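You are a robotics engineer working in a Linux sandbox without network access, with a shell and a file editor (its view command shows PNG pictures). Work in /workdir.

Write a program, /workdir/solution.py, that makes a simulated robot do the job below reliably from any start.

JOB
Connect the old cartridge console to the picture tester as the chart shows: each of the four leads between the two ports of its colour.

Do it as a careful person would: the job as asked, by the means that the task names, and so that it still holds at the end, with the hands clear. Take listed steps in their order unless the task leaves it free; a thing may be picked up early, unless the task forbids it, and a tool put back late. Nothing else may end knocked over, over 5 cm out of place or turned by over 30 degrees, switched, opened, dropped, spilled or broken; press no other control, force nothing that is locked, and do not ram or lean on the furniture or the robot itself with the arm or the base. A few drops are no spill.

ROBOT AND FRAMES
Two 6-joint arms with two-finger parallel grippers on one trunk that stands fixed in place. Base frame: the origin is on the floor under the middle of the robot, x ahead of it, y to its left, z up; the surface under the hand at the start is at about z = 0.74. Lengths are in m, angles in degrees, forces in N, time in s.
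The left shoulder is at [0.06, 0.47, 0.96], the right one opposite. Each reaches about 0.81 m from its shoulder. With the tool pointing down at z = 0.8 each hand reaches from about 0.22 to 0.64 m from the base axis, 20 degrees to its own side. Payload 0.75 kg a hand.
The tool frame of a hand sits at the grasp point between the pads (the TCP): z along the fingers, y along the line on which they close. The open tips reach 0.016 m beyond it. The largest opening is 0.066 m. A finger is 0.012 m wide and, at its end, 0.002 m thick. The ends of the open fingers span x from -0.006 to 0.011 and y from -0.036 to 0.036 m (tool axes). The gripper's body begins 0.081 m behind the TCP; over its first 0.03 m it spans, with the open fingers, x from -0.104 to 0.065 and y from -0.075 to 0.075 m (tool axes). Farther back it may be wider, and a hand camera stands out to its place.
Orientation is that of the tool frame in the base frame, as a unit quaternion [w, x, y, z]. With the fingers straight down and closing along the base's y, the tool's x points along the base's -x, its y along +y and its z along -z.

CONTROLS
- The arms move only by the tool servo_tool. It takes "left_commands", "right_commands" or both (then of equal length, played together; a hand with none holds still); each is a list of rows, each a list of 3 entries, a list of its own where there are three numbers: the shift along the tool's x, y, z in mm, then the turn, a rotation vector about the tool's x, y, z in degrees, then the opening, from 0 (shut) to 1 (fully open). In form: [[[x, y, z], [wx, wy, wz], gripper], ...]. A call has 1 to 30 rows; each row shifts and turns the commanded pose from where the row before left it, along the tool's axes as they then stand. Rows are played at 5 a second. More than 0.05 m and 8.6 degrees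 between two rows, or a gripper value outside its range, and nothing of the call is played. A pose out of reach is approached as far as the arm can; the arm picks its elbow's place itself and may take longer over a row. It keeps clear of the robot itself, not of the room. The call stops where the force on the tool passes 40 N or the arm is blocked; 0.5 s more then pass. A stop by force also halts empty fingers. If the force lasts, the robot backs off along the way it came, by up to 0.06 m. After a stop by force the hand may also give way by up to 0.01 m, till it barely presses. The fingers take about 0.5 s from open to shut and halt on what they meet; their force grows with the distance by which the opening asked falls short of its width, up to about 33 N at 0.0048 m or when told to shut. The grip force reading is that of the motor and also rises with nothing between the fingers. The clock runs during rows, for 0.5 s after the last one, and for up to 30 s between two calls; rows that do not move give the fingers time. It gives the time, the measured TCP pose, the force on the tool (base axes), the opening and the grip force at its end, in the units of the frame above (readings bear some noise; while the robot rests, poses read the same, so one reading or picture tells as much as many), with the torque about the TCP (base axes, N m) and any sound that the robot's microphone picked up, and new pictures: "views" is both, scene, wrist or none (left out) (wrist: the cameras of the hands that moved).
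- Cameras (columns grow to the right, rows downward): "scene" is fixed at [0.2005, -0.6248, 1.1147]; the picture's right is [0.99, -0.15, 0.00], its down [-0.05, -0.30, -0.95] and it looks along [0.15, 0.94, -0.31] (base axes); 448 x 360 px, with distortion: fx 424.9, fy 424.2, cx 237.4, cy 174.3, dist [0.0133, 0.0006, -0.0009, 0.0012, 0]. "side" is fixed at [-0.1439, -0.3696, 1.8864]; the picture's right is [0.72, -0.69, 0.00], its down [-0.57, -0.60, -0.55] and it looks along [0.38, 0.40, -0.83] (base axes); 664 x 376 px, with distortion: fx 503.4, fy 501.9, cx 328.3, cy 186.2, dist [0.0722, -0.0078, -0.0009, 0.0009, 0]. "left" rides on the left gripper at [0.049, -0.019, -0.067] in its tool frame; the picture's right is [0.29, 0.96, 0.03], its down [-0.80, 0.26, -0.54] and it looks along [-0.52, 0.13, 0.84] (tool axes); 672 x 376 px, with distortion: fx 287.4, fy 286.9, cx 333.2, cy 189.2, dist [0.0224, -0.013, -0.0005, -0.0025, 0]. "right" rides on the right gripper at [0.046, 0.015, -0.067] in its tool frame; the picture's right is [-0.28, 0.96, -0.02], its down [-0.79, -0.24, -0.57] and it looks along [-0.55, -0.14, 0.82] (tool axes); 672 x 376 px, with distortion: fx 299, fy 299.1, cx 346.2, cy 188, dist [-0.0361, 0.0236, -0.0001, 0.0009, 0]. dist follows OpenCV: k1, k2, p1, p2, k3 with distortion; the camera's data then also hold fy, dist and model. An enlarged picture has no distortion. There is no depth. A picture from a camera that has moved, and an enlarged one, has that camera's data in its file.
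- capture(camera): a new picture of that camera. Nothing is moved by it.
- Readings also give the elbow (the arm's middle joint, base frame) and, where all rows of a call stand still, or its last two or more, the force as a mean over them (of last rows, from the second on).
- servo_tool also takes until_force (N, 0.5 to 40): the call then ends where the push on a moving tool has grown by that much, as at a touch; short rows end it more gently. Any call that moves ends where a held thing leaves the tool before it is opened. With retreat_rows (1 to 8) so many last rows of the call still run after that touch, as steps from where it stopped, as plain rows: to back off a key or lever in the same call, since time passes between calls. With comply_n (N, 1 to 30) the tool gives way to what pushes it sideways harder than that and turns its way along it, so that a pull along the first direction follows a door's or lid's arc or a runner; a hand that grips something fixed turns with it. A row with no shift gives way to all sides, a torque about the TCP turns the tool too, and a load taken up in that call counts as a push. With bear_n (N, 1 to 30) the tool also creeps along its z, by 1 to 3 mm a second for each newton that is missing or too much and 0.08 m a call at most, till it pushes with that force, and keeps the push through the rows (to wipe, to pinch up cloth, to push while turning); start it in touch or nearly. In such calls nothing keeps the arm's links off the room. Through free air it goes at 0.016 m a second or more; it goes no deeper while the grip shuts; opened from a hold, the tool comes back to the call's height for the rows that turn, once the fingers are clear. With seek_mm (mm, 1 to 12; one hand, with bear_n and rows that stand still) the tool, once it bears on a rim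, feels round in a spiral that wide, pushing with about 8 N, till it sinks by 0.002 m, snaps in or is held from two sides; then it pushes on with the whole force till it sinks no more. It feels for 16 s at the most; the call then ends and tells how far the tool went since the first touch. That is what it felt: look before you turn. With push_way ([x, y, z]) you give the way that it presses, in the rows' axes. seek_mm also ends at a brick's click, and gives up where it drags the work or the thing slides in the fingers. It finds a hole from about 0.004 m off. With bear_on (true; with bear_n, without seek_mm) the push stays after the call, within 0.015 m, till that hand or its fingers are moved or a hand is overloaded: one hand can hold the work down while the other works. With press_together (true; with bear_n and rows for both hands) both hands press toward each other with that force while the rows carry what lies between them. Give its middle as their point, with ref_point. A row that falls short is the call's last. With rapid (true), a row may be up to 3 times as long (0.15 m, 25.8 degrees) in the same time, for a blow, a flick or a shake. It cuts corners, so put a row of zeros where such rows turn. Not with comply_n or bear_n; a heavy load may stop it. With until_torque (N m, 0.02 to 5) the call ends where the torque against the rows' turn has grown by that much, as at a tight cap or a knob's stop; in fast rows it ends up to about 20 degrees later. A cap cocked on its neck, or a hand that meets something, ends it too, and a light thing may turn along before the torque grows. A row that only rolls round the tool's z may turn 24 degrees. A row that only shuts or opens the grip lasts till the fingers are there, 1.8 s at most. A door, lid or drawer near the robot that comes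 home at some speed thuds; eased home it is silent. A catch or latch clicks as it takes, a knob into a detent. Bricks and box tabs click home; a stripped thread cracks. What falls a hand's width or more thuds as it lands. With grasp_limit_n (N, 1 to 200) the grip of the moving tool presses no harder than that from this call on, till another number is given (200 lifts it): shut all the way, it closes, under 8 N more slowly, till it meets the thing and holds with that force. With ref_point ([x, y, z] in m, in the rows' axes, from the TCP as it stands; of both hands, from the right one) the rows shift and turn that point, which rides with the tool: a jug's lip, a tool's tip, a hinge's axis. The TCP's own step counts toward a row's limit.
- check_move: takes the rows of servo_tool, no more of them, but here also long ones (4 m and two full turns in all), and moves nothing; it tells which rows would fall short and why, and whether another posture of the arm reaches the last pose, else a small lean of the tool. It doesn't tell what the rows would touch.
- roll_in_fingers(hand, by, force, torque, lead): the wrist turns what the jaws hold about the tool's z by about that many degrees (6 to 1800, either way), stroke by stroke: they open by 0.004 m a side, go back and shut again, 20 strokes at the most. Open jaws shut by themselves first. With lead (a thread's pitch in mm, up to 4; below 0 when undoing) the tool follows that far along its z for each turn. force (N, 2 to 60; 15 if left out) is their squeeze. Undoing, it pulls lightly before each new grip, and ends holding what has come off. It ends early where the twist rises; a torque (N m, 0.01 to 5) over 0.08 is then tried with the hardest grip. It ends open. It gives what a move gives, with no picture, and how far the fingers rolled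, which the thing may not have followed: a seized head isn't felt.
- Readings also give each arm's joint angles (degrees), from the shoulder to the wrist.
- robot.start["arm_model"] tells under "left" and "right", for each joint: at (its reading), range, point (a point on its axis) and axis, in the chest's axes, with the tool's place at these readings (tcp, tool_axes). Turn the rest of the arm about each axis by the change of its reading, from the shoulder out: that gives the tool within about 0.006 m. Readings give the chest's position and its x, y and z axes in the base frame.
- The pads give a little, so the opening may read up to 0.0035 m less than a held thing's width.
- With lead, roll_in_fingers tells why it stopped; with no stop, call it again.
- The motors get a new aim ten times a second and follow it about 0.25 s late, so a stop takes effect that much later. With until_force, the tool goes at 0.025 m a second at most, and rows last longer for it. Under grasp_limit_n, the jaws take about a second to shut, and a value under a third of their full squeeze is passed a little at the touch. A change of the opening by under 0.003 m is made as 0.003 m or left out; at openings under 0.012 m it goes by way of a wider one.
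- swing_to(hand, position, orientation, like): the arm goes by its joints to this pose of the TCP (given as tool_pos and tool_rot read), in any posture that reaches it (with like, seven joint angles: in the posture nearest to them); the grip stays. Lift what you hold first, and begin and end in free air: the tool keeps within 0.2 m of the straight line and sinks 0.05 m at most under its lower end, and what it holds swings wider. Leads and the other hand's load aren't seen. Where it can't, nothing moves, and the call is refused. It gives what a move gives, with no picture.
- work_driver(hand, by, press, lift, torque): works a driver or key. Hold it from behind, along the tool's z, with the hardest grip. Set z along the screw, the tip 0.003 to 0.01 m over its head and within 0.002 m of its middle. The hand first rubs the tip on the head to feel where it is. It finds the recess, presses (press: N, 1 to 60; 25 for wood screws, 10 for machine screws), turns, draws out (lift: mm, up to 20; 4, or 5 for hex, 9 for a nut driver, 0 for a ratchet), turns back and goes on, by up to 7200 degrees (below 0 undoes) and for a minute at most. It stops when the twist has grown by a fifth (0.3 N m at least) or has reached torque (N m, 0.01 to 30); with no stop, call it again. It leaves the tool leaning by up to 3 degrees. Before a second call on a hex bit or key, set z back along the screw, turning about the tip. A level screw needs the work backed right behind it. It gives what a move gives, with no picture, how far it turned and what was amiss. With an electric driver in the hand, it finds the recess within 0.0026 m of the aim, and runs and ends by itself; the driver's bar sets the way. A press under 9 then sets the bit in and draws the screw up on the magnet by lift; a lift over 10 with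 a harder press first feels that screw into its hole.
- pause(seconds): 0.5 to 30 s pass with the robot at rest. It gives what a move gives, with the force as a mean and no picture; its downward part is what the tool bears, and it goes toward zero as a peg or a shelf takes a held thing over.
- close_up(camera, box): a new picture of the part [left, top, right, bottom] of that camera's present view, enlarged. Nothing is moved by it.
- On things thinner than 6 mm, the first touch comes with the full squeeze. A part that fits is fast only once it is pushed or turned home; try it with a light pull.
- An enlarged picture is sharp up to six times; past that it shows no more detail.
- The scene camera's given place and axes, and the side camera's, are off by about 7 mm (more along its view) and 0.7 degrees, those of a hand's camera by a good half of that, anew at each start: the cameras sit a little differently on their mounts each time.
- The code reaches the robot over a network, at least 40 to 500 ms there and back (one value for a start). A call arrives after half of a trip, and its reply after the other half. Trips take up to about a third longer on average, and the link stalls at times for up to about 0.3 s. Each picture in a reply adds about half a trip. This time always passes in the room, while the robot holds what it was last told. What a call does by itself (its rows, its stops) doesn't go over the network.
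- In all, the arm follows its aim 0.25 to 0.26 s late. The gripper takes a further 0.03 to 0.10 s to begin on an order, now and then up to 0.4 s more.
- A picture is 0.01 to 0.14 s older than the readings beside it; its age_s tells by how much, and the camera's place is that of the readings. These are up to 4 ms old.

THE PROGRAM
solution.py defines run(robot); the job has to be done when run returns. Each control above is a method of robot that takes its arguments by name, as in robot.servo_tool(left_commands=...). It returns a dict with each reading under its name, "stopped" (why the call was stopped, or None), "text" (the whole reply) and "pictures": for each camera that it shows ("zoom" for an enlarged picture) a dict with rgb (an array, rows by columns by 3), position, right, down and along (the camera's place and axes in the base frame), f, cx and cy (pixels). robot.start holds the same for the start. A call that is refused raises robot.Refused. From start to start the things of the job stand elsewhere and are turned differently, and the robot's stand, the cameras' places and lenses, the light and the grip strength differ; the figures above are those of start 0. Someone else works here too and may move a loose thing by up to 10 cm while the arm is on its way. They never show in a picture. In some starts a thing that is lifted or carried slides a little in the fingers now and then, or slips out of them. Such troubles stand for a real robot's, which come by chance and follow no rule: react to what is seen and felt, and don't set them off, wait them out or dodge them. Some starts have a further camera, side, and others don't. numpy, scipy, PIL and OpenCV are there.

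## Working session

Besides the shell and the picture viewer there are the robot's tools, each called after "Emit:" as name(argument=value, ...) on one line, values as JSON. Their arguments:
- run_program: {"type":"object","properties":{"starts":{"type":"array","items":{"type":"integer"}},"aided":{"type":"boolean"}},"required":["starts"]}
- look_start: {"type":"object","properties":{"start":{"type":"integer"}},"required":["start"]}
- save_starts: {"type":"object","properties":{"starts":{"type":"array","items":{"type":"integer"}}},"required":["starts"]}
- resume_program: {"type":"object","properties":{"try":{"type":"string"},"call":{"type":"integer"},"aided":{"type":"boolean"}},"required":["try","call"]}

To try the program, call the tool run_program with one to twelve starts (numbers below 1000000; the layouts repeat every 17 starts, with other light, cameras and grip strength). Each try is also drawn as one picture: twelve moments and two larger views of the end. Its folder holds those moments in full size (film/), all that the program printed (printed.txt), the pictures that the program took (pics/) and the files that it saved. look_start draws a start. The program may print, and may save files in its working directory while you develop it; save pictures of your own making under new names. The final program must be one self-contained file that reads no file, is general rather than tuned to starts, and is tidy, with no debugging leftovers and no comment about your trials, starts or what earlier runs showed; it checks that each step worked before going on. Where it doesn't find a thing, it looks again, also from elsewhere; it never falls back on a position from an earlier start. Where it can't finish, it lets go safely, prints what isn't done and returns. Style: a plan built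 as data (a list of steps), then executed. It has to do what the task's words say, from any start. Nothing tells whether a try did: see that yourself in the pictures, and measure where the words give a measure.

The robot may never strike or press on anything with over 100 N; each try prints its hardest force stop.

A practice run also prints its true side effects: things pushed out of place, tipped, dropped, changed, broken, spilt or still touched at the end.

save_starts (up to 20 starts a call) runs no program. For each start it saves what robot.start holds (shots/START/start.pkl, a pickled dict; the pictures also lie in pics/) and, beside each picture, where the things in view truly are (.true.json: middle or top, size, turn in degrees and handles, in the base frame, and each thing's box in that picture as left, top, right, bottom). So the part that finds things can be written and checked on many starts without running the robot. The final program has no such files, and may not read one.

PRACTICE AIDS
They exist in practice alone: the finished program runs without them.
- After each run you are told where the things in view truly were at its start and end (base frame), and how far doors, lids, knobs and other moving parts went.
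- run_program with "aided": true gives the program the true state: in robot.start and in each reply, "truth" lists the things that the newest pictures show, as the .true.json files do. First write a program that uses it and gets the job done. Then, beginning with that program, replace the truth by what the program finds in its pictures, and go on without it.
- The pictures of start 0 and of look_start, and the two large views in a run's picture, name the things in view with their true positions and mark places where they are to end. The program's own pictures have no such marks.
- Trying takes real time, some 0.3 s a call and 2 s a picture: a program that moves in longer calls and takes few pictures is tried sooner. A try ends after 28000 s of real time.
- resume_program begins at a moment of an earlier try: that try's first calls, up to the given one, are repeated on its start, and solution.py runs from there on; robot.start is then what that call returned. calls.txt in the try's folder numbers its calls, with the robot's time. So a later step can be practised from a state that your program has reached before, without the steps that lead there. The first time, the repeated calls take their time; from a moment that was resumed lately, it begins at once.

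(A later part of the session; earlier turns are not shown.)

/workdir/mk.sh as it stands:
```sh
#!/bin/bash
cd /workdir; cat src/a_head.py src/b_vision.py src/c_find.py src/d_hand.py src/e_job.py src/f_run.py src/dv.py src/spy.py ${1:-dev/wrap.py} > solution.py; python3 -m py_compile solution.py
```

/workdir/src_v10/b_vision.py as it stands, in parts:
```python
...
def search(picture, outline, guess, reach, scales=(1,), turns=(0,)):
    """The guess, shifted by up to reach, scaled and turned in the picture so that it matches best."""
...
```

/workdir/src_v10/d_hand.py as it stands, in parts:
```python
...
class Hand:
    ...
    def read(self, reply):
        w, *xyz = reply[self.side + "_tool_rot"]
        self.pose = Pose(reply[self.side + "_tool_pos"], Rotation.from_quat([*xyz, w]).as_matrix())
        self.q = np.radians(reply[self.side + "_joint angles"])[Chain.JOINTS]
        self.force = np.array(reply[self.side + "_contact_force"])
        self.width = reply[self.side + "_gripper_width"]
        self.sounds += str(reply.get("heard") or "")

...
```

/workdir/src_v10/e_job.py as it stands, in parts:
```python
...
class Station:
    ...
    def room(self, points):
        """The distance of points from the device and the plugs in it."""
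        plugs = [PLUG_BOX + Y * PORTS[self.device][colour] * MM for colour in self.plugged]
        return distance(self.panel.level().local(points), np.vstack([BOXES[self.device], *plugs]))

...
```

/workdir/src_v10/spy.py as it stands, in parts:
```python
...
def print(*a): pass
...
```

```bash
cd /workdir && cat src/a_head.py src/d_hand.py src/f_run.py
```

```text
"""Connect the cartridge console to the picture tester with the four coloured leads.

The right hand serves the tester and the left hand the console. A hand measures fingertips, plug
and port with its own camera, so the errors of the arm's readings cancel out.
Lengths are in metres unless multiplied by MM.
"""
import re
from collections import namedtuple
from contextlib import suppress
from itertools import combinations, islice, product

import cv2
import numpy as np
from scipy.ndimage import maximum_filter1d, median_filter
from scipy.spatial.transform import Rotation

MM = 1e-3
X, Y, Z = np.eye(3)

HAND_FOR = {"tester": "right", "console": "left"}
# Ports along each front panel, in mm to the left of its middle.
PORTS = {"tester": {"white": 72, "red": 32, "yellow": -14, "black": -72},
         "console": {"black": 70, "yellow": 10, "white": -30, "red": -70}}
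RING, RING_INSIDE, HOLE, BLACK_RING = 8.52 * MM, 5.38 * MM, 4.5 * MM, 9.02 * MM
PORT_HEIGHT = 35 * MM
# Mixes of R, G and B in which each colour is brighter than its surroundings.
CHANNEL = {"red": (1, -1, 0), "yellow": (.5, .5, -1), "white": (.1, .3, .6), "black": (-.8, -.2, 0)}

# A plug's frame lies at its shoulder, with x along the metal barrel.
RADIUS = 6.03 * MM
BARREL = dict.fromkeys(CHANNEL, 7.85 * MM) | {"black": 9.55 * MM}
PLUG_WIDTH = (7.5 * MM, 11.2 * MM)       # what the gripper may read when shut on a plug
# Distances behind the shoulder, and the plug's radius there.
PROFILE = MM * np.array([[0, 27, 31, 31.5, 41], [6.03, 6.03, 5, 4.1, 2.6]])
# How much too near to the camera a held plug of each colour looks.
RANGE_BIAS = {"red": 0, "yellow": -0.1 * MM, "white": 1.1 * MM, "black": -0.5 * MM}
# Edges of a fingertip in mm: their two ends, and the side on which the finger is not.
FINGER_EDGES = [((6, 2, 14), (10.8, 10.4, -8), (1, 1, 0)), ((5, 0.7, 16), (-5, 0.7, 16), (0, 0, 1)),
                ((-6.5, 1.3, 14), (-10.3, 1.3, -8), (-1, 0, 0))]

SURFACE = 0.74       # rough height of the table, good enough to aim a camera
# Where plugs are looked for: so far ahead of their device's panel, and so far outward from it.
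SURVEY = [(-0.1, 0.13), (-0.1, 0.25), (-0.2, 0.22), (-0.1, 0), (-0.18, 0.1), (-0.02, 0.2), (-0.18, -0.04),
          (-0.1, -0.13), (0, 0.3), (-0.14, 0.35)]
TILT = 35            # lean of the hand over a plug, at which its camera sees the port
# Places of a plug's tip in mm from its port: on the way there, with the port in view, and to try for its mouth.
FAR, MIDWAY, NEAR = (-30, 0, 70), (-20, 0, 35), (-11, 0, 14)
MOUTH_SPOTS = [(0, -0.7), (0, -0.7), (0, -1.7), (0, 0.3), (0, -0.7)]
ROLL, TWIST = 9, 12  # degrees by which a plug is rocked to work it into its port
PLUG_OPENING, SNUG_OPENING = 0.36, 0.21
SPRING = np.array([0.008, 0.015, 0, 0, 0, 0.25])      # how far a plug may shift and turn when it is put down
TRAVEL_HEIGHT = 0.86
PUSH = 9             # N, about what a device bears before it slides
SHOVE = 0.025        # how far a device may be slid back to make room for the hand
STROKES, TRIES, ROUNDS = 20, 3, 2


class Setback(Exception):
    """A step did not work out and may be tried again."""


# ---------------------------------------------------------------- geometry

def unit(v):
    return v / np.linalg.norm(v, axis=-1, keepdims=True)


def rotation(vector):
    return cv2.Rodrigues(np.array(vector, float))[0]


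def turn(axis, degrees):
    return rotation(axis * np.radians(degrees))


def rotation_vector(R):
    return Rotation.from_matrix(R).as_rotvec()


def angle_about(axis, a, b):
    """The turn about axis, in radians, that carries direction a to direction b."""
    return np.arctan2(axis @ np.cross(a, b), a @ b - (a @ axis) * (b @ axis))


class Pose:
    """A frame: its origin p and its axes, the columns of R."""

    def __init__(self, p=(0, 0, 0), R=np.eye(3)):
        self.p, self.R = np.array(p, float), R

    def __matmul__(self, other):
        return Pose(self.at(other.p), self.R @ other.R)

    def at(self, points):
        return self.p + np.asarray(points) @ self.R.T

    def local(self, points):
        return (np.asarray(points) - self.p) @ self.R

    def inverse(self):
        return Pose(-self.p @ self.R, self.R.T)

    def moved(self, shift, spin=(0, 0, 0)):
        return Pose(self.p + shift, rotation(spin) @ self.R)

    def way_to(self, other):
        return np.r_[other.p - self.p, rotation_vector(other.R @ self.R.T)]

    def heading(self):
        return np.degrees(angle_about(Z, X, self.R[:, 0]))

    def level(self):
        return Pose(self.p, turn(Z, self.heading()))


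class Chain:
    """Kinematics of one arm, with the elbow up. bend, 1 or -1, is the way in which the wrist is bent."""

    JOINTS = [0, 1, 3, 4, 5, 6]

    def __init__(self, model, chest):
        self.home = np.radians(model["at"])[self.JOINTS]
        self.limits = np.array(model["range"])[self.JOINTS]
        self.axes = unit(np.array(model["axis"], float)[self.JOINTS])
        self.points = np.array(model["point"])[self.JOINTS] + chest
        self.tool = Pose(model["tcp"] + chest, rotation(rotation_vector(np.transpose(model["tool_axes"]))))
        self.zero = self.posture(np.zeros(6))

    def posture(self, q):
        """The tool's pose, the joints' axes and a point on each."""
        link, axes, points = Pose(), [], []
        for axis, point, angle in zip(self.axes, self.points, q - self.home):
            axes.append(link.R @ axis)
            points.append(link.at(point))
            R = rotation(axis * angle)
            link = link @ Pose(point - R @ point, R)
        return link @ self.tool, np.array(axes), np.array(points)

    def pose(self, q):
        return self.posture(q)[0]

    def jacobian(self, q, point):
        """Shift and turn of a point of the tool for each radian of each joint."""
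        tool, axes, points = self.posture(q)
        return np.c_[np.cross(axes, tool.at(point) - points), axes].T

    def joints(self, pose, bend):
        """Joint angles for a pose; beyond reach, those of the stretched arm."""
        tool, axes, (base, shoulder, elbow, _, wrist, _) = self.zero
        goal = pose.at(tool.local(wrist))
        q = np.zeros(6)
        q[0] = angle_about(axes[0], wrist - base, goal - base)
        span = rotation(-axes[0] * q[0]) @ (goal - base) + base - shoulder
        upper, fore = elbow - shoulder, wrist - elbow
        cosine = (span @ span - upper @ upper - fore @ fore) / (2 * np.linalg.norm(upper) * np.linalg.norm(fore))
        q[2] = np.arccos(np.clip(cosine, -1, 1)) - angle_about(axes[2], upper, fore)
        q[1] = angle_about(axes[1], upper + rotation(axes[2] * q[2]) @ fore, span)
        rest = pose.R @ tool.R.T
        for axis, angle in zip(axes[:3], q):
            rest = rotation(-axis * angle) @ rest
        q[4] = bend * np.arccos(np.clip(axes[5] @ rest @ axes[5], -1, 1))
        q[3] = angle_about(axes[3], rotation(axes[4] * q[4]) @ axes[5], rest @ axes[5])
        rest = rotation(-axes[4] * q[4]) @ rotation(-axes[3] * q[3]) @ rest
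        q[5] = angle_about(axes[5], axes[4], rest @ axes[4])
        return q

    def leeway(self, way, bends=(1, -1)):
        """Degrees left, on a way through poses, to a joint's limit, a straight elbow or a straight wrist."""
        def left(bend):
            q = np.degrees(np.unwrap([self.joints(pose, bend) for pose in way], axis=0))
            room = np.minimum(q - self.limits[:, 0], self.limits[:, 1] - q)
            room[:, [3, 5]] *= np.abs(np.sin(np.radians(q[:, [4]])))
            return min(room.min(), q[:, 2].min() - 20, np.abs(q[:, 4]).min() - 6)
        return max(map(left, bends))


# Boxes round the parts of a hand in the tool frame: three for the fingers, then rail, camera, motor and wrist.
HAND_BOXES = MM * np.array([[(-6, -15, -15), (6, 15, 16)], [(-17, -26, -45), (17, 26, -15)],
                            [(-27, -38, -67), (27, 38, -45)], [(-30, -76, -95), (30, 76, -67)],
                            [(30, -30, -105), (69, 30, -64)], [(-108, -25, -130), (-30, 25, -92)],
                            [(-35, -40, -240), (35, 40, -95)]])
HAND_POINTS = np.array([point for box in HAND_BOXES for point in
                        product(*(np.linspace(low, high, int((high - low) / 0.04) + 2) for low, high in box.T))])
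FINGERTIP = Z * 16 * MM
PLATE_EDGE = 0.18
ROBOT_PLATE = np.array([[(-1, -1, 0), (PLATE_EDGE, 1, 0.838)]])
# Boxes in the frame of a device's panel: its body first, then the chart behind it and the cartridge.
CHART = [(160, -110, -100), (300, 110, 250)]
BOXES = {"tester": MM * np.array([[(0, -107, -100), (103, 107, 48)], CHART]),
         "console": MM * np.array([[(0, -107, -100), (103, 107, 27)], CHART, [(66, -49, 0), (82, 49, 57)]])}
PLUG_BOX = MM * np.array([[(-45, -3, -100), (0, 3, 3)]])


def distance(points, boxes):
    """The least distance between points and boxes, negative if a point is inside."""
    beyond = np.maximum(boxes[:, :1] - points, points - boxes[:, 1:])
    return np.min(np.linalg.norm(np.maximum(beyond, 0), axis=-1) + np.minimum(beyond.max(-1), 0))


def facing(heading, tilt):
    """The tool's axes with its camera side toward the heading and its fingers tilted that way."""
    return turn(Z, heading) @ turn(Y, -tilt) @ turn(X, 180)


def grip_pose(tilt, roll=0, flip=0):
    """The tool's pose in the frame of a plug that it takes from the table."""
    R = facing(0, tilt) @ turn(Z, flip)
    corners = MM * np.array([[-6, 0, 16], [6, 0, 16]]) @ R.T
    place = [-12 * MM - corners[:, 0].max(), 0, -RADIUS - corners[:, 2].min()]
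    return Pose(R=turn(X, roll)) @ Pose(place, R)


# ---------------------------------------------------------------- moving a hand

def raised(pose):
    """The pose, lifted if need be till the gripper clears the devices and the robot's plate."""
    return pose.moved(Z * max(0, TRAVEL_HEIGHT - pose.at(HAND_POINTS)[:, 2].min()))


class Hand:
    """One arm with its gripper and camera. aim is the commanded pose, pose the measured one."""

    STIFFNESS = np.array([64, 240, 250, 62, 110, 8])                # N m / rad
    PLAY = np.radians([0.15, 0.55, 0.35, 0.2, 0.2, 0.2])            # lag of a joint from friction
    SAG = np.radians([0, 1, 0.4, 0, 0, 0])                          # and from the arm's weight

    def __init__(self, robot, side):
        self.robot, self.side = robot, side
        self.outward = 1 if side == "left" else -1
        self.chain = Chain(robot.start["arm_model"][side], np.array(robot.start["chest position"]))
        self.mount = np.zeros(3)
        self.opening = 1.0
        self.sounds = ""
        self.lag = np.zeros(6)
        self.read(robot.start)
        self.aim = self.pose
        self.view = Picture(robot.start["pictures"][side], self.mount)
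        self.view.camera = self.pose.inverse() @ self.view.camera

    def read(self, reply):
        w, *xyz = reply[self.side + "_tool_rot"]
        self.pose = Pose(reply[self.side + "_tool_pos"], Rotation.from_quat([*xyz, w]).as_matrix())
        self.q = np.radians(reply[self.side + "_joint angles"])[Chain.JOINTS]
        self.force = np.array(reply[self.side + "_contact_force"])
        self.width = reply[self.side + "_gripper_width"]
        self.sounds += str(reply.get("heard") or "")

    def bend(self):
        return np.copysign(1, self.q[4])

    def joints(self, pose):
        return self.chain.joints(pose, self.bend())

    def turned(self, pose, step):
        """The pose after the joints have turned by a little."""
        q = self.joints(pose)
        end = np.clip(q + step, *np.radians(self.chain.limits + (0.5, -0.5)).T)
        return pose.moved(*np.split(self.chain.pose(q).way_to(self.chain.pose(end)), 2))

    def relaxed(self):
        """The aim with which the hand stays where it is and presses on nothing."""
        return self.turned(self.pose, -self.SAG)

    def play(self, poses):
        """Pass through the poses, one row each."""
        for first in range(0, len(poses), 30):
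            rows, aim, lag = [], self.aim, self.lag
            for pose in poses[first:first + 30]:
                step = aim.inverse() @ pose
                shift, spin = np.round(step.p / MM, 1), np.round(np.degrees(rotation_vector(step.R)), 2)
                rows.append([shift.tolist(), spin.tolist(), self.opening])
                before, aim = aim, aim @ Pose(shift * MM, rotation(np.radians(spin)))
                lag = np.clip(lag + self.joints(aim) - self.joints(before), -self.PLAY, self.PLAY)
            reply = self.robot.servo_tool(**{self.side + "_commands": rows})
            self.aim, self.lag = aim, lag
            self.read(reply)
            if reply["stopped"]:
                self.aim = self.pose
                raise Setback(reply["stopped"])
            gap = max(map(float, re.findall(r"short by ([\d.]+) m", reply["text"])), default=0)
            if gap > 0.003:
                self.aim = self.relaxed()
            if gap > 0.012:
                raise Setback(f"the {self.side} arm cannot get there")

    def glide(self, goal, pace=0.025, rest=0):
        way = self.aim.way_to(goal)
        count = int(max(np.linalg.norm(way[:3]) / pace, np.linalg.norm(way[3:]) / 0.12)) + 1
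        self.play([self.aim.moved(*np.split(way * (i + 1) / count, 2)) for i in range(count)] + [goal] * rest)

    def reaches(self, goal, *then, bends=(1, -1)):
        return self.chain.leeway([raised(goal), goal, *then], bends) > 6

    def swing_to(self, q):
        """Go to these joint angles, or above where they lead."""
        pose = raised(self.chain.pose(q))
        *xyz, w = Rotation.from_matrix(pose.R).as_quat().tolist()
        reply = self.robot.swing_to(hand=self.side, position=pose.p.tolist(), orientation=[w, *xyz],
                                    like=np.insert(np.degrees(q), 2, 0).tolist())
        self.lag = np.clip(q - self.q, -self.PLAY, self.PLAY)
        self.read(reply)
        self.aim = self.pose if reply["stopped"] else pose
        if reply["stopped"]:
            raise Setback(reply["stopped"])

    def travel(self, goal, *then):
        """Go up, across and down, in a posture from which the poses that follow can be reached."""
        # Bending the wrist the other way would swing a held plug wide and drag its lead.
        usual, enough = (1, 6) if self.opening else (self.bend(), 0)
        way = [raised(goal), goal, *then]
        bend = max((usual, -usual), key=lambda bend: min(enough, self.chain.leeway(way, [bend])))
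        if raised(self.aim).p[2] > self.aim.p[2] + 0.005:
            self.glide(raised(self.aim))
        end = self.chain.joints(way[0], bend)
        for q in np.linspace(self.q, end, int(np.abs(end - self.q)[:5].max() / 0.6) + 2)[1:-1]:
            with suppress(self.robot.Refused):
                self.swing_to(q)
        self.swing_to(end)
        if self.aim.p[2] > goal.p[2] + 0.002:
            self.glide(goal)

    def nudge(self, point, way):
        """Shift and turn a point of the tool by a little, taking up the joints' play."""
        weights = np.repeat([1 / (0.15 * MM), 1 / np.radians(0.7)], 3)
        J = self.chain.jacobian(self.joints(self.aim), point) * weights[:, None]
        step = np.linalg.solve(J.T @ J + np.diag(0.02 / self.PLAY ** 2), J.T @ (way * weights))
        step += (np.sign(step) * self.PLAY - self.lag) * np.minimum(1, np.abs(step) / np.radians(0.1))
        self.glide(self.turned(self.aim, step))

    def give(self, point, force):
        """How far the soft joints let a point of the tool yield to a force."""
        J = self.chain.jacobian(self.q, point)[:3]
        return J / self.STIFFNESS @ J.T @ force

    def rock(self, point, shift, spin, swing):
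        """Shift and turn a point of the tool by a little, then swing to and fro about it (tool axes, degrees)."""
        # A swing of the whole arm keeps the point still only if each joint leads by its play.
        lead = float(swing[:2].any())
        middle = (self.turned(self.aim, -self.lag * lead) @ Pose(point)).moved(shift, spin)
        parts = [0, *(0.6, 1, 0.6, 0, -0.6, -1, -0.6, 0) * 3]
        poses = [middle @ Pose(R=turn(swing, part)) @ Pose(-point) for part in parts]
        steps = np.diff(np.unwrap([self.joints(pose) for pose in poses], axis=0), axis=0)
        leads = lead * self.PLAY * np.tanh(steps / np.radians(0.05))
        self.play([poses[0], *map(self.turned, poses[1:], leads), poses[-1]])

    def settle(self, goal, part=Pose(), within=2 * MM, tries=5):
        """Bring a part of the tool to the goal by the readings; within may differ along the goal's axes."""
        for _ in range(tries):
            way = (self.pose @ part).way_to(goal)
            if np.linalg.norm(way[:3] @ goal.R / within) < 1 and np.linalg.norm(way[3:]) < np.radians(1.5):
                return
            self.nudge(part.p, way)

    def touch_down(self, goal, up=Z, above=0.014, sight=None):
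        """Sink to the goal, and on along the line of sight, till the fingers meet something. Gives the goal as felt."""
        def at_height(height):
            way = up if sight is None or height > goal.p[2] else sight
            return goal.moved(way / way[2] * (height - goal.p[2]))

        self.settle(goal.moved(up * above))
        forces = [self.force[2]]
        while self.pose.p[2] > goal.p[2] - 0.028 and len(forces) < 25:
            before = self.pose.p[2]
            self.nudge(np.zeros(3), self.pose.way_to(at_height(before - 3 * MM)))
            forces.append(self.force[2])
            say('     sink', mm(self.pose.p - goal.p), ff(self.force, 0))  #DEV
            if forces[-1] > min(*forces, 5) + (7 if before - self.pose.p[2] < 1.2 * MM else 12):
                return at_height(self.pose.p[2])
        raise Setback("the fingers do not meet anything")

    def holds_plug(self):
        return self.opening == 0 and PLUG_WIDTH[0] < self.width < PLUG_WIDTH[1]

    def grip(self, opening):
        self.opening = opening
        try:
            self.play([self.aim])
        except Setback:
            # Fingers that catch on the table stop the call, and the hand then gives way.
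            self.play([self.aim])

    def shoot(self, points=None):
        """A picture, enlarged to show just these points."""
        low, high = np.zeros(2), self.view.size
        if points is not None:
            pixels = self.view.project(self.pose.local(points))
            low = np.clip(pixels.min(0), 0, self.view.size - 64)
            high = np.clip(pixels.max(0), low + 64, self.view.size)
        reply = self.robot.close_up(camera=self.side, box=[int(value) for value in (*low, *high)])
        return Picture(reply["pictures"]["zoom"], self.mount)

    def look(self, points=None):
        picture = self.shoot(points)
        for finger in finger_hulls(self.width):
            picture.hide(self.pose.at(finger))
        return picture

    def calibrate(self):
        """Tell from the fingertips how the camera sits on its bracket."""
        picture = self.shoot()
        fingers = find_fingers(picture, self.pose, self.width)
        if fingers:
            self.mount = (self.pose.p - fingers.p) @ picture.camera.R
            self.view.camera.p = self.view.camera.at(self.mount)

    def watch(self, point, distance, heading, tilt):
        """Go where the camera has the point between the fingertips, leaning as nearly so as it can."""
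        spot = self.view.camera.p + unit(15 * MM * (X + Z) - self.view.camera.p) * distance
        for less, swerve in product((0, 10, 20, 30), (0, 25, -25, 50, -50)):
            pose = raised(Pose(point, facing(heading + swerve, tilt - less)) @ Pose(-spot))
            if self.reaches(pose):
                return self.travel(pose)
        raise Setback("no place to look from")

    def park(self):
        place = Pose([0.34, 0.52 * self.outward, 0.98], facing(90 * self.outward, 0))
        if np.linalg.norm(self.aim.way_to(place)) > 0.01:
            self.travel(place)


# ---------------------------------------------------------------- the plan

Step = namedtuple("Step", "action station colour", defaults=[None])


def execute(robot, plan):
    for action, station, colour in plan:
        for _ in range(TRIES):
            TAG[0] = f"{station.device} {colour or action.__name__}"; say('==', TAG[0], 't=%.0f' % robot.t)  #DEV
            try:
                action(station, colour) if colour else action(station)
                break
            except (Setback, robot.Refused) as trouble:
                print(f"{action.__name__} {station.device} {colour or ''}: {trouble}")
                setback(robot, trouble)  #DEV
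                station.recover()


def urgency(step):
    """Orders the plugs. First come those that a tug on their lead could draw into a corner; then, for each
    device, those right before its panel, as other leads will cover that place."""
    station, plug = step.station, step.station.lying.get(step.colour)
    if not plug:
        return (np.inf,)
    room = min(station.room(plug.at([X * 0, X * -0.05, X * -0.1])), plug.p[0] - PLATE_EDGE, 0.03)
    return room, station.device, np.linalg.norm(plug.p - station.panel.at(X * -0.02))


def connections(stations):
    return [Step(Station.connect, station, colour) for station in stations for colour in CHANNEL
            if colour not in station.seated]


def wiring_plan(stations):
    plan = sorted(connections(stations), key=urgency)
    return plan and plan + [Step(Station.inspect, station) for station in stations]


def run(robot):
    stations = tester, console = [Station(robot, device) for device in HAND_FOR]
    tester.other, console.other = console, tester
    execute(robot, [Step(Station.explore, station) for station in stations])
    if tester.panel and console.panel:
        execute(robot, [Step(action, station) for station in stations
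                        for action in (Station.make_room, Station.count_plugs)])
        for _ in range(ROUNDS):
            execute(robot, wiring_plan(stations))
    execute(robot, [Step(Station.withdraw, station) for station in stations])
    for step in connections(stations):
        print(f"Not done: the {step.colour} lead is not connected to the {step.station.device}.")
```

```bash
cd /workdir && grep -n -E "^==|SETBACK|EVENT|lay |down|shut|inspect" runs/065_start3409/out.txt | cut -c1-200 | sed -n 30,120p; echo ------; grep -n -E "^==|SETBACK|EVENT|lay |down|shut|inspect" runs/065_start1709/out.txt | cut -c1-200 | head -50
```

```text
98:  #214 shut 0.0102
99:  #215 lay [363 84 735] 60 0.001
116:  #250 down err[-0.5 0.1 -1.3] F[-4 7 5] toolz[35 -0]  room23
117:  #251 shut 0.0102
138:   #286 EVENT servo_tool snap None
141:== console yellow t=351
151:  #308 down err[-1.5 -1.3 0.5] F[1 -2 6] toolz[35 -0]  room22
152:  #309 shut 0.0099
196:   #362 EVENT servo_tool snap None
199:== console black t=437
210:  #386 down err[0.0 -0.0 -1.7] F[-1 -0 5] toolz[35 -0]  room29
211:  #387 shut 0.0099
235:   #420 EVENT servo_tool snap None
238:== console red t=511
251:  #450 down err[0.8 -0.9 1.6] F[-1 7 15] toolz[-15 14]  room25
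252:  #451 shut 0.0102
253:  #452 lay [305 225 737] 80 0.0
268:  #483 down err[-0.4 0.3 -0.9] F[-2 3 2] toolz[35 -0]  room20
269:  #484 shut 0.0099
296:   #530 EVENT servo_tool snap None
299:== tester yellow t=647
313:  #565 down err[1.8 8.5 0.2] F[2 -0 10] toolz[35 -0]  room31
314:  #566 shut 0.0099
335:   #597 EVENT servo_tool snap None
338:== tester black t=719
351:  #628 down err[-0.9 0.8 0.2] F[3 1 13] toolz[35 -11]  room21
352:  #629 shut 0.0099
385:   #672 EVENT servo_tool snap None
388:== tester white t=816
402:  #701 down err[-1.7 -2.5 -2.2] F[-2 -1 4] toolz[0 -0]  room32
403:  #702 shut 0.0099
404:  #703 lay [311 -370 739] -80 0.0
425:  #747 down err[0.3 4.5 -2.8] F[-1 2 11] toolz[35 -0]  room21
426:  #748 shut 0.0099
447:   #777 EVENT servo_tool snap None
450:== tester inspect t=922
453:  inspect {'yellow', 'white', 'black'}
454:== console inspect t=930
457:  inspect {'white', 'red', 'yellow', 'black'}
458:== tester red t=954
468:  #829 down err[0.0 -0.1 4.3] F[1 -2 16] toolz[0 -36]  room11
469:  #830 shut 0.0096
470:   #831 EVENT servo_tool None stopped in row 3 (right hand): the held thing left the tool; the commanded pose is now the measured one
471:  #831 SETBACK stopped in row 3 (right hand): the held thing left the tool; the commanded pose is now the measured one
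474:  inspect {'yellow', 'white', 'black'}
475:== tester red t=1012
479:   #856 EVENT ('the arm woul', 'short by 0.006')
483:   #863 EVENT ('the arm woul', 'short by 0.004')
487:  #869 down err[-0.2 4.2 4.6] F[8 -3 16] toolz[0 -36]  room7
488:  #870 shut 0.0099
489:   #871 EVENT ('the arm woul', 'short by 0.007')
490:  #871 lay [255 -345 738] -100 0.0
491:   #872 EVENT ('the arm woul', 'short by 0.024')
492:  #872 SETBACK the right arm cannot get there
493:   #873 EVENT ('the arm woul', 'short by 0.025')
496:  inspect {'yellow', 'white', 'black'}
497:== tester red t=1063
500:   #895 EVENT ('the arm woul', 'short by 0.011')
501:   #896 EVENT ('the arm woul', 'short by 0.011')
502:   #897 EVENT ('the arm woul', 'short by 0.012')
503:   #898 EVENT ('the arm woul', 'short by 0.011')
504:   #899 EVENT ('the arm woul', 'short by 0.011')
506:   #902 EVENT ('the arm woul', 'short by 0.025')
507:  #902 SETBACK the right arm cannot get there
510:  inspect {'yellow', 'white', 'black'}
511:== tester inspect t=1104
514:  inspect {'yellow', 'white', 'black'}
515:== console inspect t=1120
518:  inspect {'white', 'red', 'yellow', 'black'}
519:== tester withdraw t=1142
520:== console withdraw t=1142
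------
1:== tester explore t=0
4:== console explore t=17
7:== tester make_room t=41
10:   #35 EVENT servo_tool None stopped in row 1 (right hand): the arm was blocked (hand on something outside); the commanded pose is now the measured one
11:  #35 SETBACK stopped in row 1 (right hand): the arm was blocked (hand on something outside); the commanded pose is now the measured one
14:  inspect set()
15:== tester make_room t=102
26:== tester count_plugs t=192
33:== console make_room t=207
40:== console count_plugs t=256
45:== tester red t=266
58:  #167 down err[-0.8 3.0 2.9] F[6 -1 19] toolz[0 -36]  room12
59:  #168 shut 0.0099
60:  #169 lay [276 -385 739] -100 0.0
77:  #203 down err[-1.0 0.8 -0.6] F[2 1 7] toolz[35 -0]  room39
78:  #204 shut 0.0099
102:   #239 EVENT servo_tool snap None
105:== console white t=427
119:  #274 down err[-0.2 -0.3 -0.1] F[-10 6 15] toolz[0 -14]  room18
120:  #275 shut 0.0103
121:  #276 lay [387 198 738] 40 0.001
139:  #310 down err[-0.5 -0.1 -5.0] F[-5 4 6] toolz[35 -0]  room32
140:  #311 shut 0.0099
161:   #341 EVENT servo_tool snap None
164:== console yellow t=575
175:  #365 down err[0.6 -0.5 0.2] F[-2 -1 12] toolz[35 -0]  room23
176:  #366 shut 0.0101
197:   #399 EVENT servo_tool snap None
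200:== console black t=665
211:  #422 down err[-0.1 -1.3 -1.0] F[-1 1 8] toolz[35 -0]  room29
212:  #423 shut 0.0099
236:   #456 EVENT servo_tool snap None
239:== console red t=758
252:  #486 down err[0.2 4.8 1.1] F[-2 2 8] toolz[0 14]  room29
253:  #487 shut 0.0106
254:  #488 lay [279 201 736] 100 0.003
269:  #518 down err[-1.0 -0.1 -1.9] F[-0 1 3] toolz[35 -0]  room19
270:  #519 shut 0.0099
296:   #556 EVENT servo_tool snap None
299:== tester yellow t=902
314:  #589 down err[-1.1 7.3 -0.1] F[3 1 5] toolz[35 -0]  room28
315:  #590 shut 0.0099
336:   #623 EVENT servo_tool snap None
339:== tester black t=1003
353:  #653 down err[0.2 0.9 0.0] F[0 -3 9] toolz[35 -11]  room22
354:  #654 shut 0.0103
378:   #686 EVENT servo_tool snap None
381:== tester white t=1101
396:  #717 down err[-1.8 -3.9 -3.9] F[-5 -2 10] toolz[0 -0]  room31
397:  #718 shut 0.0099
```

```bash
cd /workdir && cat pick.py && ls runs/065_start3409 | head -20 && ls runs/065_start3409/pics | head -50 && ls runs/065_start3409/film
```

```text
import sys,pickle,glob,cv2,numpy as np
# usage: pick.py cols width RUN  s:n,n,n s:n ...
cols,w,run=int(sys.argv[1]),int(sys.argv[2]),sys.argv[3];ims=[]
for a in sys.argv[4:]:
    s,ns=a.split(':');D=pickle.load(open(f'runs/{run}_start{s}/log.pkl','rb'))
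    for n in map(int,ns.split(',')):
        l=D['log'][n-1];ms=[m for m in D['marks'] if m[0]==n];tag=(ms[0][1] if ms else l['tag'])+' #%d'%n
        im=cv2.cvtColor(l['res']['pictures']['zoom']['rgb'],cv2.COLOR_RGB2BGR)
        for m in ms[:1]:
            for k in m[2]:
                for (x,y),gd,v in zip(k['xy'],k['good'],k['visible']):
                    if v: cv2.circle(im,(int(x*16),int(y*16)),14,(0,255,0) if gd else (255,0,255),-1,cv2.LINE_AA,4)
        h=w*378//672;k=min(w/im.shape[1],h/im.shape[0]);im=cv2.resize(im,None,fx=k,fy=k,interpolation=cv2.INTER_AREA)[:h,:w]
        im=np.pad(im,((0,h-im.shape[0]),(0,w-im.shape[1]),(0,0)));cv2.putText(im,s+' '+tag,(3,12),0,.4,(0,255,0),1);ims.append(im)
while len(ims)%cols: ims.append(ims[0]*0)
cv2.imwrite('v/a.png',np.vstack([np.hstack(ims[i:i+cols]) for i in range(0,len(ims),cols)]))
calls.txt
film
film.png
log.pkl
m
out.txt
pics
printed.txt
solution.py
000_left.json
000_left.png
000_right.json
000_right.png
000_scene.json
000_scene.png
000_side.json
000_side.png
007_zoom.json
007_zoom.png
008_zoom.json
008_zoom.png
011_zoom.json
011_zoom.png
020_zoom.json
020_zoom.png
021_zoom.json
021_zoom.png
024_zoom.json
024_zoom.png
034_zoom.json
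034_zoom.png
056_zoom.json
056_zoom.png
059_zoom.json
059_zoom.png
063_zoom.json
063_zoom.png
069_zoom.json
069_zoom.png
076_zoom.json
076_zoom.png
079_zoom.json
079_zoom.png
084_zoom.json
084_zoom.png
087_zoom.json
087_zoom.png
118_zoom.json
118_zoom.png
120_zoom.json
120_zoom.png
121_zoom.json
121_zoom.png
125_zoom.json
125_zoom.png
127_zoom.json
127_zoom.png
132_zoom.json
132_zoom.png
00_0s.png
01_40s.png
02_90s.png
03_132s.png
04_185s.png
05_256s.png
06_398s.png
07_555s.png
08_688s.png
09_810s.png
10_1005s.png
11_1155s.png
```

```bash
cd /workdir && sed -n 60,92p runs/065_start3409/calls.txt | cut -c1-260; cat var.sh; cat dev/h4.py
```

```text
60 105.0 s swing_to
61 105.1 s close_up
62 107.2 s swing_to
63 107.2 s close_up
64 109.0 s servo_tool
65 110.4 s swing_to
66 111.8 s servo_tool
67 111.9 s close_up
68 113.2 s servo_tool
69 114.0 s servo_tool
70 114.0 s close_up
71 115.3 s servo_tool
72 116.1 s servo_tool
73 116.9 s servo_tool
74 117.7 s servo_tool
75 118.5 s servo_tool
76 119.2 s servo_tool
77 120.0 s servo_tool
78 120.8 s servo_tool
79 121.6 s servo_tool
80 122.5 s servo_tool
81 123.3 s servo_tool
82 124.1 s servo_tool
83 124.9 s servo_tool
84 125.6 s servo_tool
85 126.6 s servo_tool
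86 128.2 s servo_tool
87 129.1 s servo_tool
88 130.1 s servo_tool
89 130.9 s servo_tool
90 132.0 s servo_tool
91 133.0 s servo_tool
92 134.1 s swing_to
#!/bin/bash
cd /workdir; (echo "$2"; cat $1) > /tmp/var.py; ./mk.sh /tmp/var.py
_ph=Station.stroke;FAULT=[None]
def stroke(s,colour,*a):
    if FAULT[0] and s.offset(colour)[0]>3.5*MM:
        f=FAULT[0];FAULT[0]=None
        if f=='leave': raise Setback('practice: leave it')
        s.regrip(colour,s.offset(colour)[0]/MM,s.best_roll(colour))
    return _ph(s,colour,*a)
Station.stroke=stroke
def run(robot):
    robot=Spy(robot);t=time.process_time()
    try:
        S=tester,console=[Station(robot,d) for d in HAND_FOR];tester.other,console.other=console,tester
        execute(robot,[Step(Station.explore,s) for s in S])
        k=min(range(17),key=lambda k:sum(np.linalg.norm((true_face(truth(k),s.device).p-true_face(robot.start['truth']+sum([l['res'].get('truth') or [] for l in LOG],[]),s.device).p)[:2]) for s in S))
        execute(robot,[Step(Station.make_room,s) for s in S])
        for j in JOBS[k].split():
            FAULT[0]={'L':'leave','R':'regrip'}.get(j[2:])
            execute(robot,[Step(Station.connect,S[j[0]=='c'],[c for c in CHANNEL if c[0]==j[1]][0])])
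    except Stop: pass
    except Exception: say('CRASH',traceback.format_exc())
    finally: say('END cpu %.0f'%(time.process_time()-t));robot.dump()
```

```bash
cd /workdir && python pick.py 2 672 065 3409:63,67,70,112 && cp v/a.png v/b.png; cat runs/065_start3409/printed.txt | tail -30 | cut -c1-250
```

```text
(no output)
```

View /workdir/v/b.png

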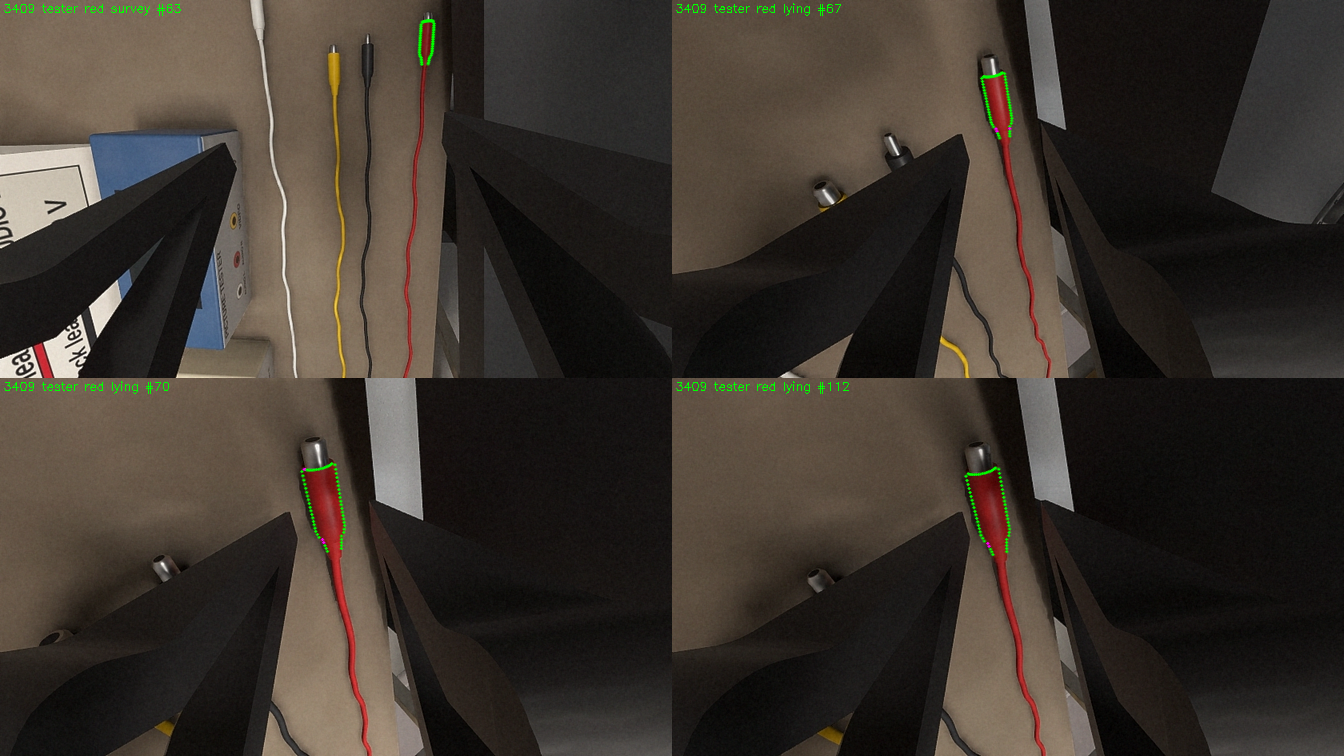

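View /workdir/runs/065_start3409/film/03_132s.png

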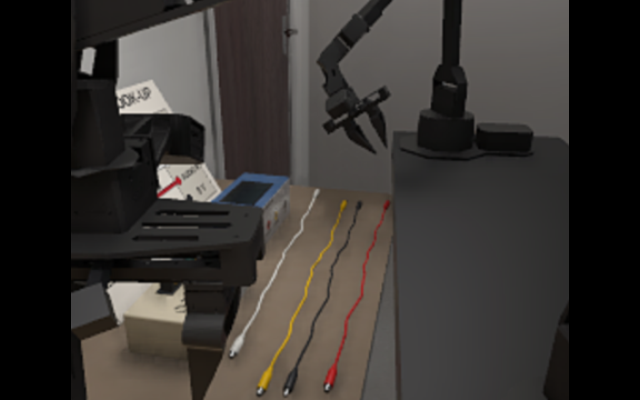

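```bash
cd /workdir && cat > t48.py <<'E'
import glob,re,collections
rows=[]
for f in sorted(glob.glob('runs/0[4-6]*_start*/out.txt')):
    L=open(f).read().split('\n');tag=''
    for i,l in enumerate(L):
        if l.startswith('=='): tag=l
        m=re.search(r'down err\[(.*?)\] F\[(.*?)\] toolz\[(\S+) (\S+)\].*room(\S+)',l)
        if m and abs(float(m[4]))>17:
            nxt=[x.strip()[:90] for x in L[i+1:i+22] if re.search('shut|SETBACK|lay |survey',x)][:3]
            ly=[x for x in L[max(0,i-30):i] if 'lying' in x]
            print(f[5:-8],tag[3:17],re.search(r'\[.*?\]',ly[-1])[0] if ly else '',m[1],'| tilt',m[3],'roll',m[4],'room',m[5],'|',' ; '.join(re.sub(r'^#\d+ ','',n)[:38] for n in nxt))
E
python t48.py
```

```text
043_start0 tester white t [374 -84 742] -2.1 -1.2 11.8 | tilt 0 roll 24 room 23 | shut 0.0 ; SETBACK the fingers did not close on t
043_start3 tester white t [332 -277 743] 1.3 -0.8 9.6 | tilt 0 roll 24 room 39 | shut 0.0096 ; lay [300 -317 743] -100 0.0 ; survey white [295 -309 723] -97 [(58, 
045_start3 tester red t=8 [218 -311 746] 0.4 5.4 9.2 | tilt 0 roll -24 room 24 | shut 0.0099 ; lay [250 -335 746] -100 0.0 ; survey red [234 -343 743] -111 [(64, 0
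051_start26 console white  [387 204 736] 0.8 -0.9 3.3 | tilt 0 roll -24 room 18 | shut 0.0104 ; lay [355 84 736] 60 0.0 ; survey white [358 75 733] 51 [(59, 0.9
055_start26 tester red t=2 [188 -345 738] 1.0 2.4 3.1 | tilt 0 roll -30 room 6 | shut 0.0103 ; lay [260 -385 738] -100 -0.0 ; survey red [262 -388 739] -102 [(65, 0
056_start26 tester red t=1 [188 -345 738] -0.5 2.3 2.9 | tilt 0 roll -30 room 6 | shut 0.0099 ; lay [260 -385 738] -100 -0.0 ; survey red [265 -389 740] -101 [(65, 1
057_start46 console red t= [245 358 752] 1.6 0.5 6.0 | tilt 0 roll 30 room 45 | shut 0.0099 ; lay [253 350 752] 100 -0.0 ; survey red [229 361 746] 113 [(64, 0.9
057_start50 console red t= [235 311 743] -0.1 0.9 4.9 | tilt 0 roll 30 room 32 | shut 0.0101 ; lay [259 287 743] 100 0.0 ; survey red [246 296 738] 111 [(64, 0.9
057_start77 console white  [390 203 733] -0.1 3.1 6.1 | tilt 0 roll -24 room 17 | shut 0.0104 ; lay [358 83 733] 60 0.0 ; survey white [362 78 732] 55 [(65, 0.9
058_start37 tester red t=8 [214 -325 745] -0.5 7.9 9.0 | tilt 15 roll -35 room 27 | shut 0.0092 ; lay [254 -373 745] -100 0.011 ; survey red [242 -381 733] -108 [(64, 0
058_start51 tester white t [364 -77 745] -0.3 -0.9 3.9 | tilt 0 roll 22 room 30 | shut 0.0101 ; lay [380 -85 745] -40 0.003 ; survey white [388 -90 745] -39 [(58, 0
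058_start63 console white  [396 334 743] -0.2 -1.2 8.2 | tilt 15 roll -21 room 2 | shut 0.0095 ; lay [356 318 743] 80 0.0 ; survey white [349 307 742] 62 [(65, 0.
058_start63 console red t= [245 357 752] -0.4 -3.9 5.9 | tilt 0 roll 29 room 43 | shut 0.0099 ; lay [261 349 752] 100 0.0 ; survey red [233 363 745] 109 [(65, 1.0
058_start67 console red t= [234 309 741] -0.1 1.0 6.1 | tilt 0 roll 29 room 28 | shut 0.0101 ; lay [258 293 741] 100 0.0 ; survey red [244 299 739] 117 [(64, 0.9
058_start67 tester white t [395 -225 739] 0.3 -1.2 5.4 | tilt 0 roll 22 room 26 | shut 0.0101 ; lay [307 -313 739] -80 0.015 ; survey white [315 -321 736] -88 [(60, 
058_start94 tester red t=1 [188 -344 737] -0.9 1.9 5.0 | tilt 0 roll -36 room 10 | shut 0.01 ; lay [260 -384 737] -100 0.005 ; survey red [264 -390 738] -119 [(65, 0
058_start94 console white  [387 204 735] 0.4 1.5 3.8 | tilt 0 roll -22 room 19 | shut 0.0103 ; lay [363 84 735] 60 0.0 ; survey white [364 83 734] 52 [(64, 1.0
062_start54 tester red t=1 [215 -326 747] 0.1 3.1 6.9 | tilt 15 roll -35 room 29 | shut 0.0094 ; lay [255 -190 747] -100 0.063 ; survey red [240 -195 735] -107 [(63, 0
062_start60013 tester red t=1 [215 -325 745] -1.8 7.5 9.4 | tilt 15 roll -35 room 28 | shut 0.0093 ; lay [255 -381 745] -100 0.0 ; survey red [242 -390 734] -108 [(64, 1
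062_start80 console red t= [244 356 752] 0.1 -4.0 6.6 | tilt 0 roll 29 room 42 | shut 0.01 ; lay [252 348 752] 100 0.0 ; survey red [226 361 744] 114 [(65, 0.9
065_start1709 tester red t=2 [188 -345 739] -0.8 3.0 2.9 | tilt 0 roll -36 room 12 | shut 0.0099 ; lay [276 -385 739] -100 0.0 ; survey red [275 -391 740] -110 [(65, 0
065_start3409 tester red t=9 [188 -345 738] -1.2 1.7 4.6 | tilt 0 roll -36 room 11 | shut 0.0099 ; SETBACK stopped in row 3 (right hand): ; survey red None []
065_start3409 tester red t=1 [185 -345 738] -1.5 1.6 4.3 | tilt 0 roll -36 room 9 | shut 0.0099 ; SETBACK stopped in row 3 (right hand): ; survey red None []
065_start3409 tester red t=1 [182 -345 738] 0.5 3.7 3.8 | tilt 0 roll -36 room 7 | shut 0.0099 ; SETBACK the right arm cannot get there ; survey white [384 202 730] 84 [(61, 0.
065_start3409 console white  [387 204 735] 0.3 0.9 3.3 | tilt 0 roll -22 room 19 | shut 0.0102 ; lay [363 84 735] 60 0.001 ; survey white [363 83 732] 54 [(61, 0.9
065_start3409 tester red t=9 [187 -322 738] 0.0 -0.1 4.3 | tilt 0 roll -36 room 11 | shut 0.0096 ; SETBACK stopped in row 3 (right hand): ; survey red None [(22, 0.51)]
065_start3409 tester red t=1 [183 -321 738] -0.2 4.2 4.6 | tilt 0 roll -36 room 7 | shut 0.0099 ; lay [255 -345 738] -100 0.0 ; SETBACK the right arm cannot get there
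```

```bash
cd /workdir && python - <<'E'
import pickle,numpy as np
D=pickle.load(open('runs/065_start3409/log.pkl','rb'))
for n in (84,85,86,162,163,168,169,170,871,872,873,895,902):
    l=D['log'][n-1];r=l['res']
    print(n,l.keys() if n==84 else '',l.get('kw'),np.round(np.array(r['right_tool_pos'])*1e3,1),r['right_joint angles'],r['right_contact_force'],r['right_gripper_width'])
    print('    ',[x for x in r['text'].split('\n') if 'short' in x or 'stopped' in x])
E
for r in 055_start26 056_start26 058_start94; do echo $r; grep -A22 "== tester red" runs/$r/out.txt | head -24 | cut -c1-150; done
```

```text
84 dict_keys(['name', 'args', 'res', 'tag', 'n']) None [ 197.9 -326.9  750.4] [27.1, 28.1, 0.0, 133.9, 24.2, 52.2, -77.4] [2.2, -0.5, 16.3] 0.0141
     []
85  None [ 196.3 -326.7  750.9] [27.1, 28.1, 0.0, 133.9, 24.4, 52.4, -77.2] [0.9, -0.5, 22.8] 0.0099
     []
86  None [ 201.5 -317.5  786.8] [27.9, 20.5, 0.0, 133.9, 23.9, 57.9, -72.6] [1.2, 0.2, -1.4] 0.0
     ['stopped in row 3 (right hand): the held thing left the tool; the commanded pose is now the measured one']
162  None [ 196.8 -329.2  753.1] [25.9, 26.9, 0.0, 135.3, 25.4, 51.4, -77.3] [1.3, -1.2, 3.4] 0.024
     ["right hand out of reach, approached as far as the arm can: row 1 (row 1: the arm would meet the robot's body; short by 0.004 m and 0.0 degrees)"]
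163  None [ 196.8 -329.2  753.1] [25.9, 26.9, 0.0, 135.3, 25.4, 51.4, -77.3] [2.0, -1.1, 4.1] 0.024
     ["right hand out of reach, approached as far as the arm can: row 1 (row 1: the arm would meet the robot's body; short by 0.005 m and 0.0 degrees)"]
168  None [ 192.4 -328.7  749.6] [26.4, 27.6, 0.0, 135.7, 26.0, 50.6, -77.4] [3.6, -1.3, 15.2] 0.0099
     []
169  None [ 188.  -327.8  751.1] [27.1, 27.5, 0.0, 135.9, 25.9, 51.1, -76.7] [1.8, 0.3, -2.5] 0.0099
     ["right hand out of reach, approached as far as the arm can: row 1 (row 1: the arm would meet the robot's body; short by 0.017 m and 0.0 degrees)"]
170  None [ 186.2 -328.2  752.2] [27.3, 27.4, 0.0, 135.9, 25.7, 51.6, -76.3] [1.1, 1.0, -3.9] 0.0099
     ["right hand out of reach, approached as far as the arm can: row 1 (row 1: the arm would meet the robot's body; short by 0.02 m and 0.0 degrees)"]
871  None [ 188.  -305.1  754.6] [29.6, 27.4, 0.0, 134.6, 30.5, 52.0, -73.6] [0.7, 1.0, -2.4] 0.0099
     ["right hand out of reach, approached as far as the arm can: row 1 (row 1: the arm would meet the robot's body; short by 0.007 m and 0.0 degrees)"]
872  None [ 188.1 -305.2  754.6] [29.6, 27.4, 0.0, 134.6, 30.5, 52.0, -73.5] [2.2, 0.4, -2.2] 0.0099
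     ["right hand out of reach, approached as far as the arm can: row 1 (row 1: the arm would meet the robot's body; short by 0.024 m and 0.0 degrees)"]
873  None [ 188.1 -305.2  754.6] [29.6, 27.4, 0.0, 134.6, 30.5, 52.0, -73.5] [1.2, 0.8, -2.0] 0.0099
     ["right hand out of reach, approached as far as the arm can: row 1 (row 1: the arm would meet the robot's body; short by 0.025 m and 0.0 degrees)"]
895  None [ 201.9 -310.3  780.2] [34.9, 26.8, 0.0, 126.1, 15.9, 65.3, -58.4] [1.5, 0.4, 1.1] 0.024
     ["right hand out of reach, approached as far as the arm can: row 2 (row 2: the arm would meet the robot's body; short by 0.011 m and 0.0 degrees)"]
902  None [ 201.8 -310.2  780. ] [34.9, 26.8, 0.0, 126.1, 16.0, 65.3, -58.4] [0.7, 0.0, 2.0] 0.024
     ["right hand out of reach, approached as far as the arm can: row 1 (row 1: the arm would meet the robot's body; short by 0.025 m and 1.0 degrees)"]
055_start26
== tester red t=264
  #193 survey red [193 -347 742] -98 [(65, 0.66)]
  #197 lying red [188 -346 737] -97 [(65, 0.8), (39, 0.56)]
  #200 lying red [188 -345 738] -97 [(61, 0.83), (42, 0.59)]
     sink [4.5 -0.1 9.7] [-0 -0 1]
     sink [4.0 -0.4 7.0] [1 0 2]
     sink [4.0 -0.6 5.8] [5 -2 13]
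  fingers 1 1
     sink [-1.4 -0.7 -2.3] [1 -3 7]
     sink [-1.1 -0.9 -2.7] [5 -4 22]
  #214 down err[1.0 2.4 3.1] F[5 -5 21] toolz[0 -30]  room6
  #215 shut 0.0103
  #216 lay [260 -385 738] -100 -0.0
     sink [0.5 0.1 10.8] [1 -0 0]
     sink [-0.1 0.7 8.0] [2 0 1]
     sink [-0.3 -0.2 4.2] [1 -1 1]
     sink [-0.7 -0.5 2.7] [-3 -2 5]
     sink [-0.5 -0.5 2.6] [-4 -3 20]
  #233 survey red [262 -388 739] -102 [(65, 0.99), (32, 0.74)]
  #236 lying red [261 -386 737] -101 [(64, 0.99), (40, 0.75)]
  #239 lying red [261 -385 738] -101 [(64, 0.98), (41, 0.74)]
     sink [-0.4 -0.0 11.9] [1 0 1]
     sink [-0.4 -0.4 7.9] [-0 0 0]
056_start26
== tester red t=155
  #112 survey red [193 -346 742] -97 [(65, 0.65)]
  #116 lying red [188 -346 737] -97 [(65, 0.8), (38, 0.55)]
  #119 lying red [188 -345 738] -97 [(65, 0.83), (42, 0.58)]
     sink [5.8 -0.5 11.5] [1 0 1]
     sink [4.8 -1.1 8.5] [-0 0 2]
     sink [3.3 -1.4 5.8] [0 -1 3]
     sink [3.8 -1.4 5.4] [3 -8 24]
  fingers 1 1
     sink [-1.2 0.5 -1.3] [-1 -1 2]
     sink [-0.6 0.6 -2.5] [2 -2 21]
  #134 down err[-0.5 2.3 2.9] F[3 -2 21] toolz[0 -30]  room6
  #135 shut 0.0099
  #136 lay [260 -385 738] -100 -0.0
     sink [-0.7 0.2 10.4] [2 0 -0]
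     sink [-0.1 -0.5 7.2] [-1 -0 2]
     sink [1.9 0.1 3.6] [-0 0 1]
     sink [1.2 0.1 2.3] [1 -1 11]
     sink [1.2 -0.0 2.2] [2 -1 22]
  #153 survey red [265 -389 740] -101 [(65, 1.0), (31, 0.74)]
  #156 lying red [265 -387 737] -100 [(63, 0.99), (38, 0.74)]
  #158 lying red [264 -386 738] -100 [(63, 0.98), (39, 0.73)]
     sink [-0.5 0.0 10.2] [1 2 2]
058_start94
== tester red t=101
  #62 survey red [194 -346 739] -97 [(64, 0.76), (27, 0.57)]
  #67 lying red [187 -344 736] -97 [(63, 0.72)]
  #70 lying red [188 -344 737] -97 [(59, 0.67)]
     sink [5.7 -0.1 8.4] [0 0 1]
     sink [5.2 -0.6 7.8] [6 -1 16]
  fingers 1 1
     sink [-3.4 1.4 -2.3] [0 2 5]
     sink [-3.7 1.3 -2.7] [2 1 20]
  #80 down err[-0.9 1.9 5.0] F[2 1 21] toolz[0 -36]  room10
  #81 shut 0.01
  #82 lay [260 -384 737] -100 0.005
     sink [-1.8 -0.7 10.9] [-0 0 1]
     sink [1.0 -0.0 7.7] [-2 -1 2]
     sink [0.9 0.2 5.9] [-3 -2 4]
     sink [1.1 0.2 5.9] [-2 -2 17]
  #98 survey red [264 -390 738] -119 [(65, 0.99), (32, 0.73)]
  #101 lying red [263 -390 734] -119 [(63, 1.0)]
  #103 lying red [262 -388 735] -119 [(63, 1.0)]
     sink [0.5 -0.3 11.3] [1 1 2]
     sink [0.2 0.0 8.7] [0 1 2]
     sink [0.7 0.9 5.7] [0 0 1]
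     sink [0.5 0.4 3.6] [0 0 2]
```

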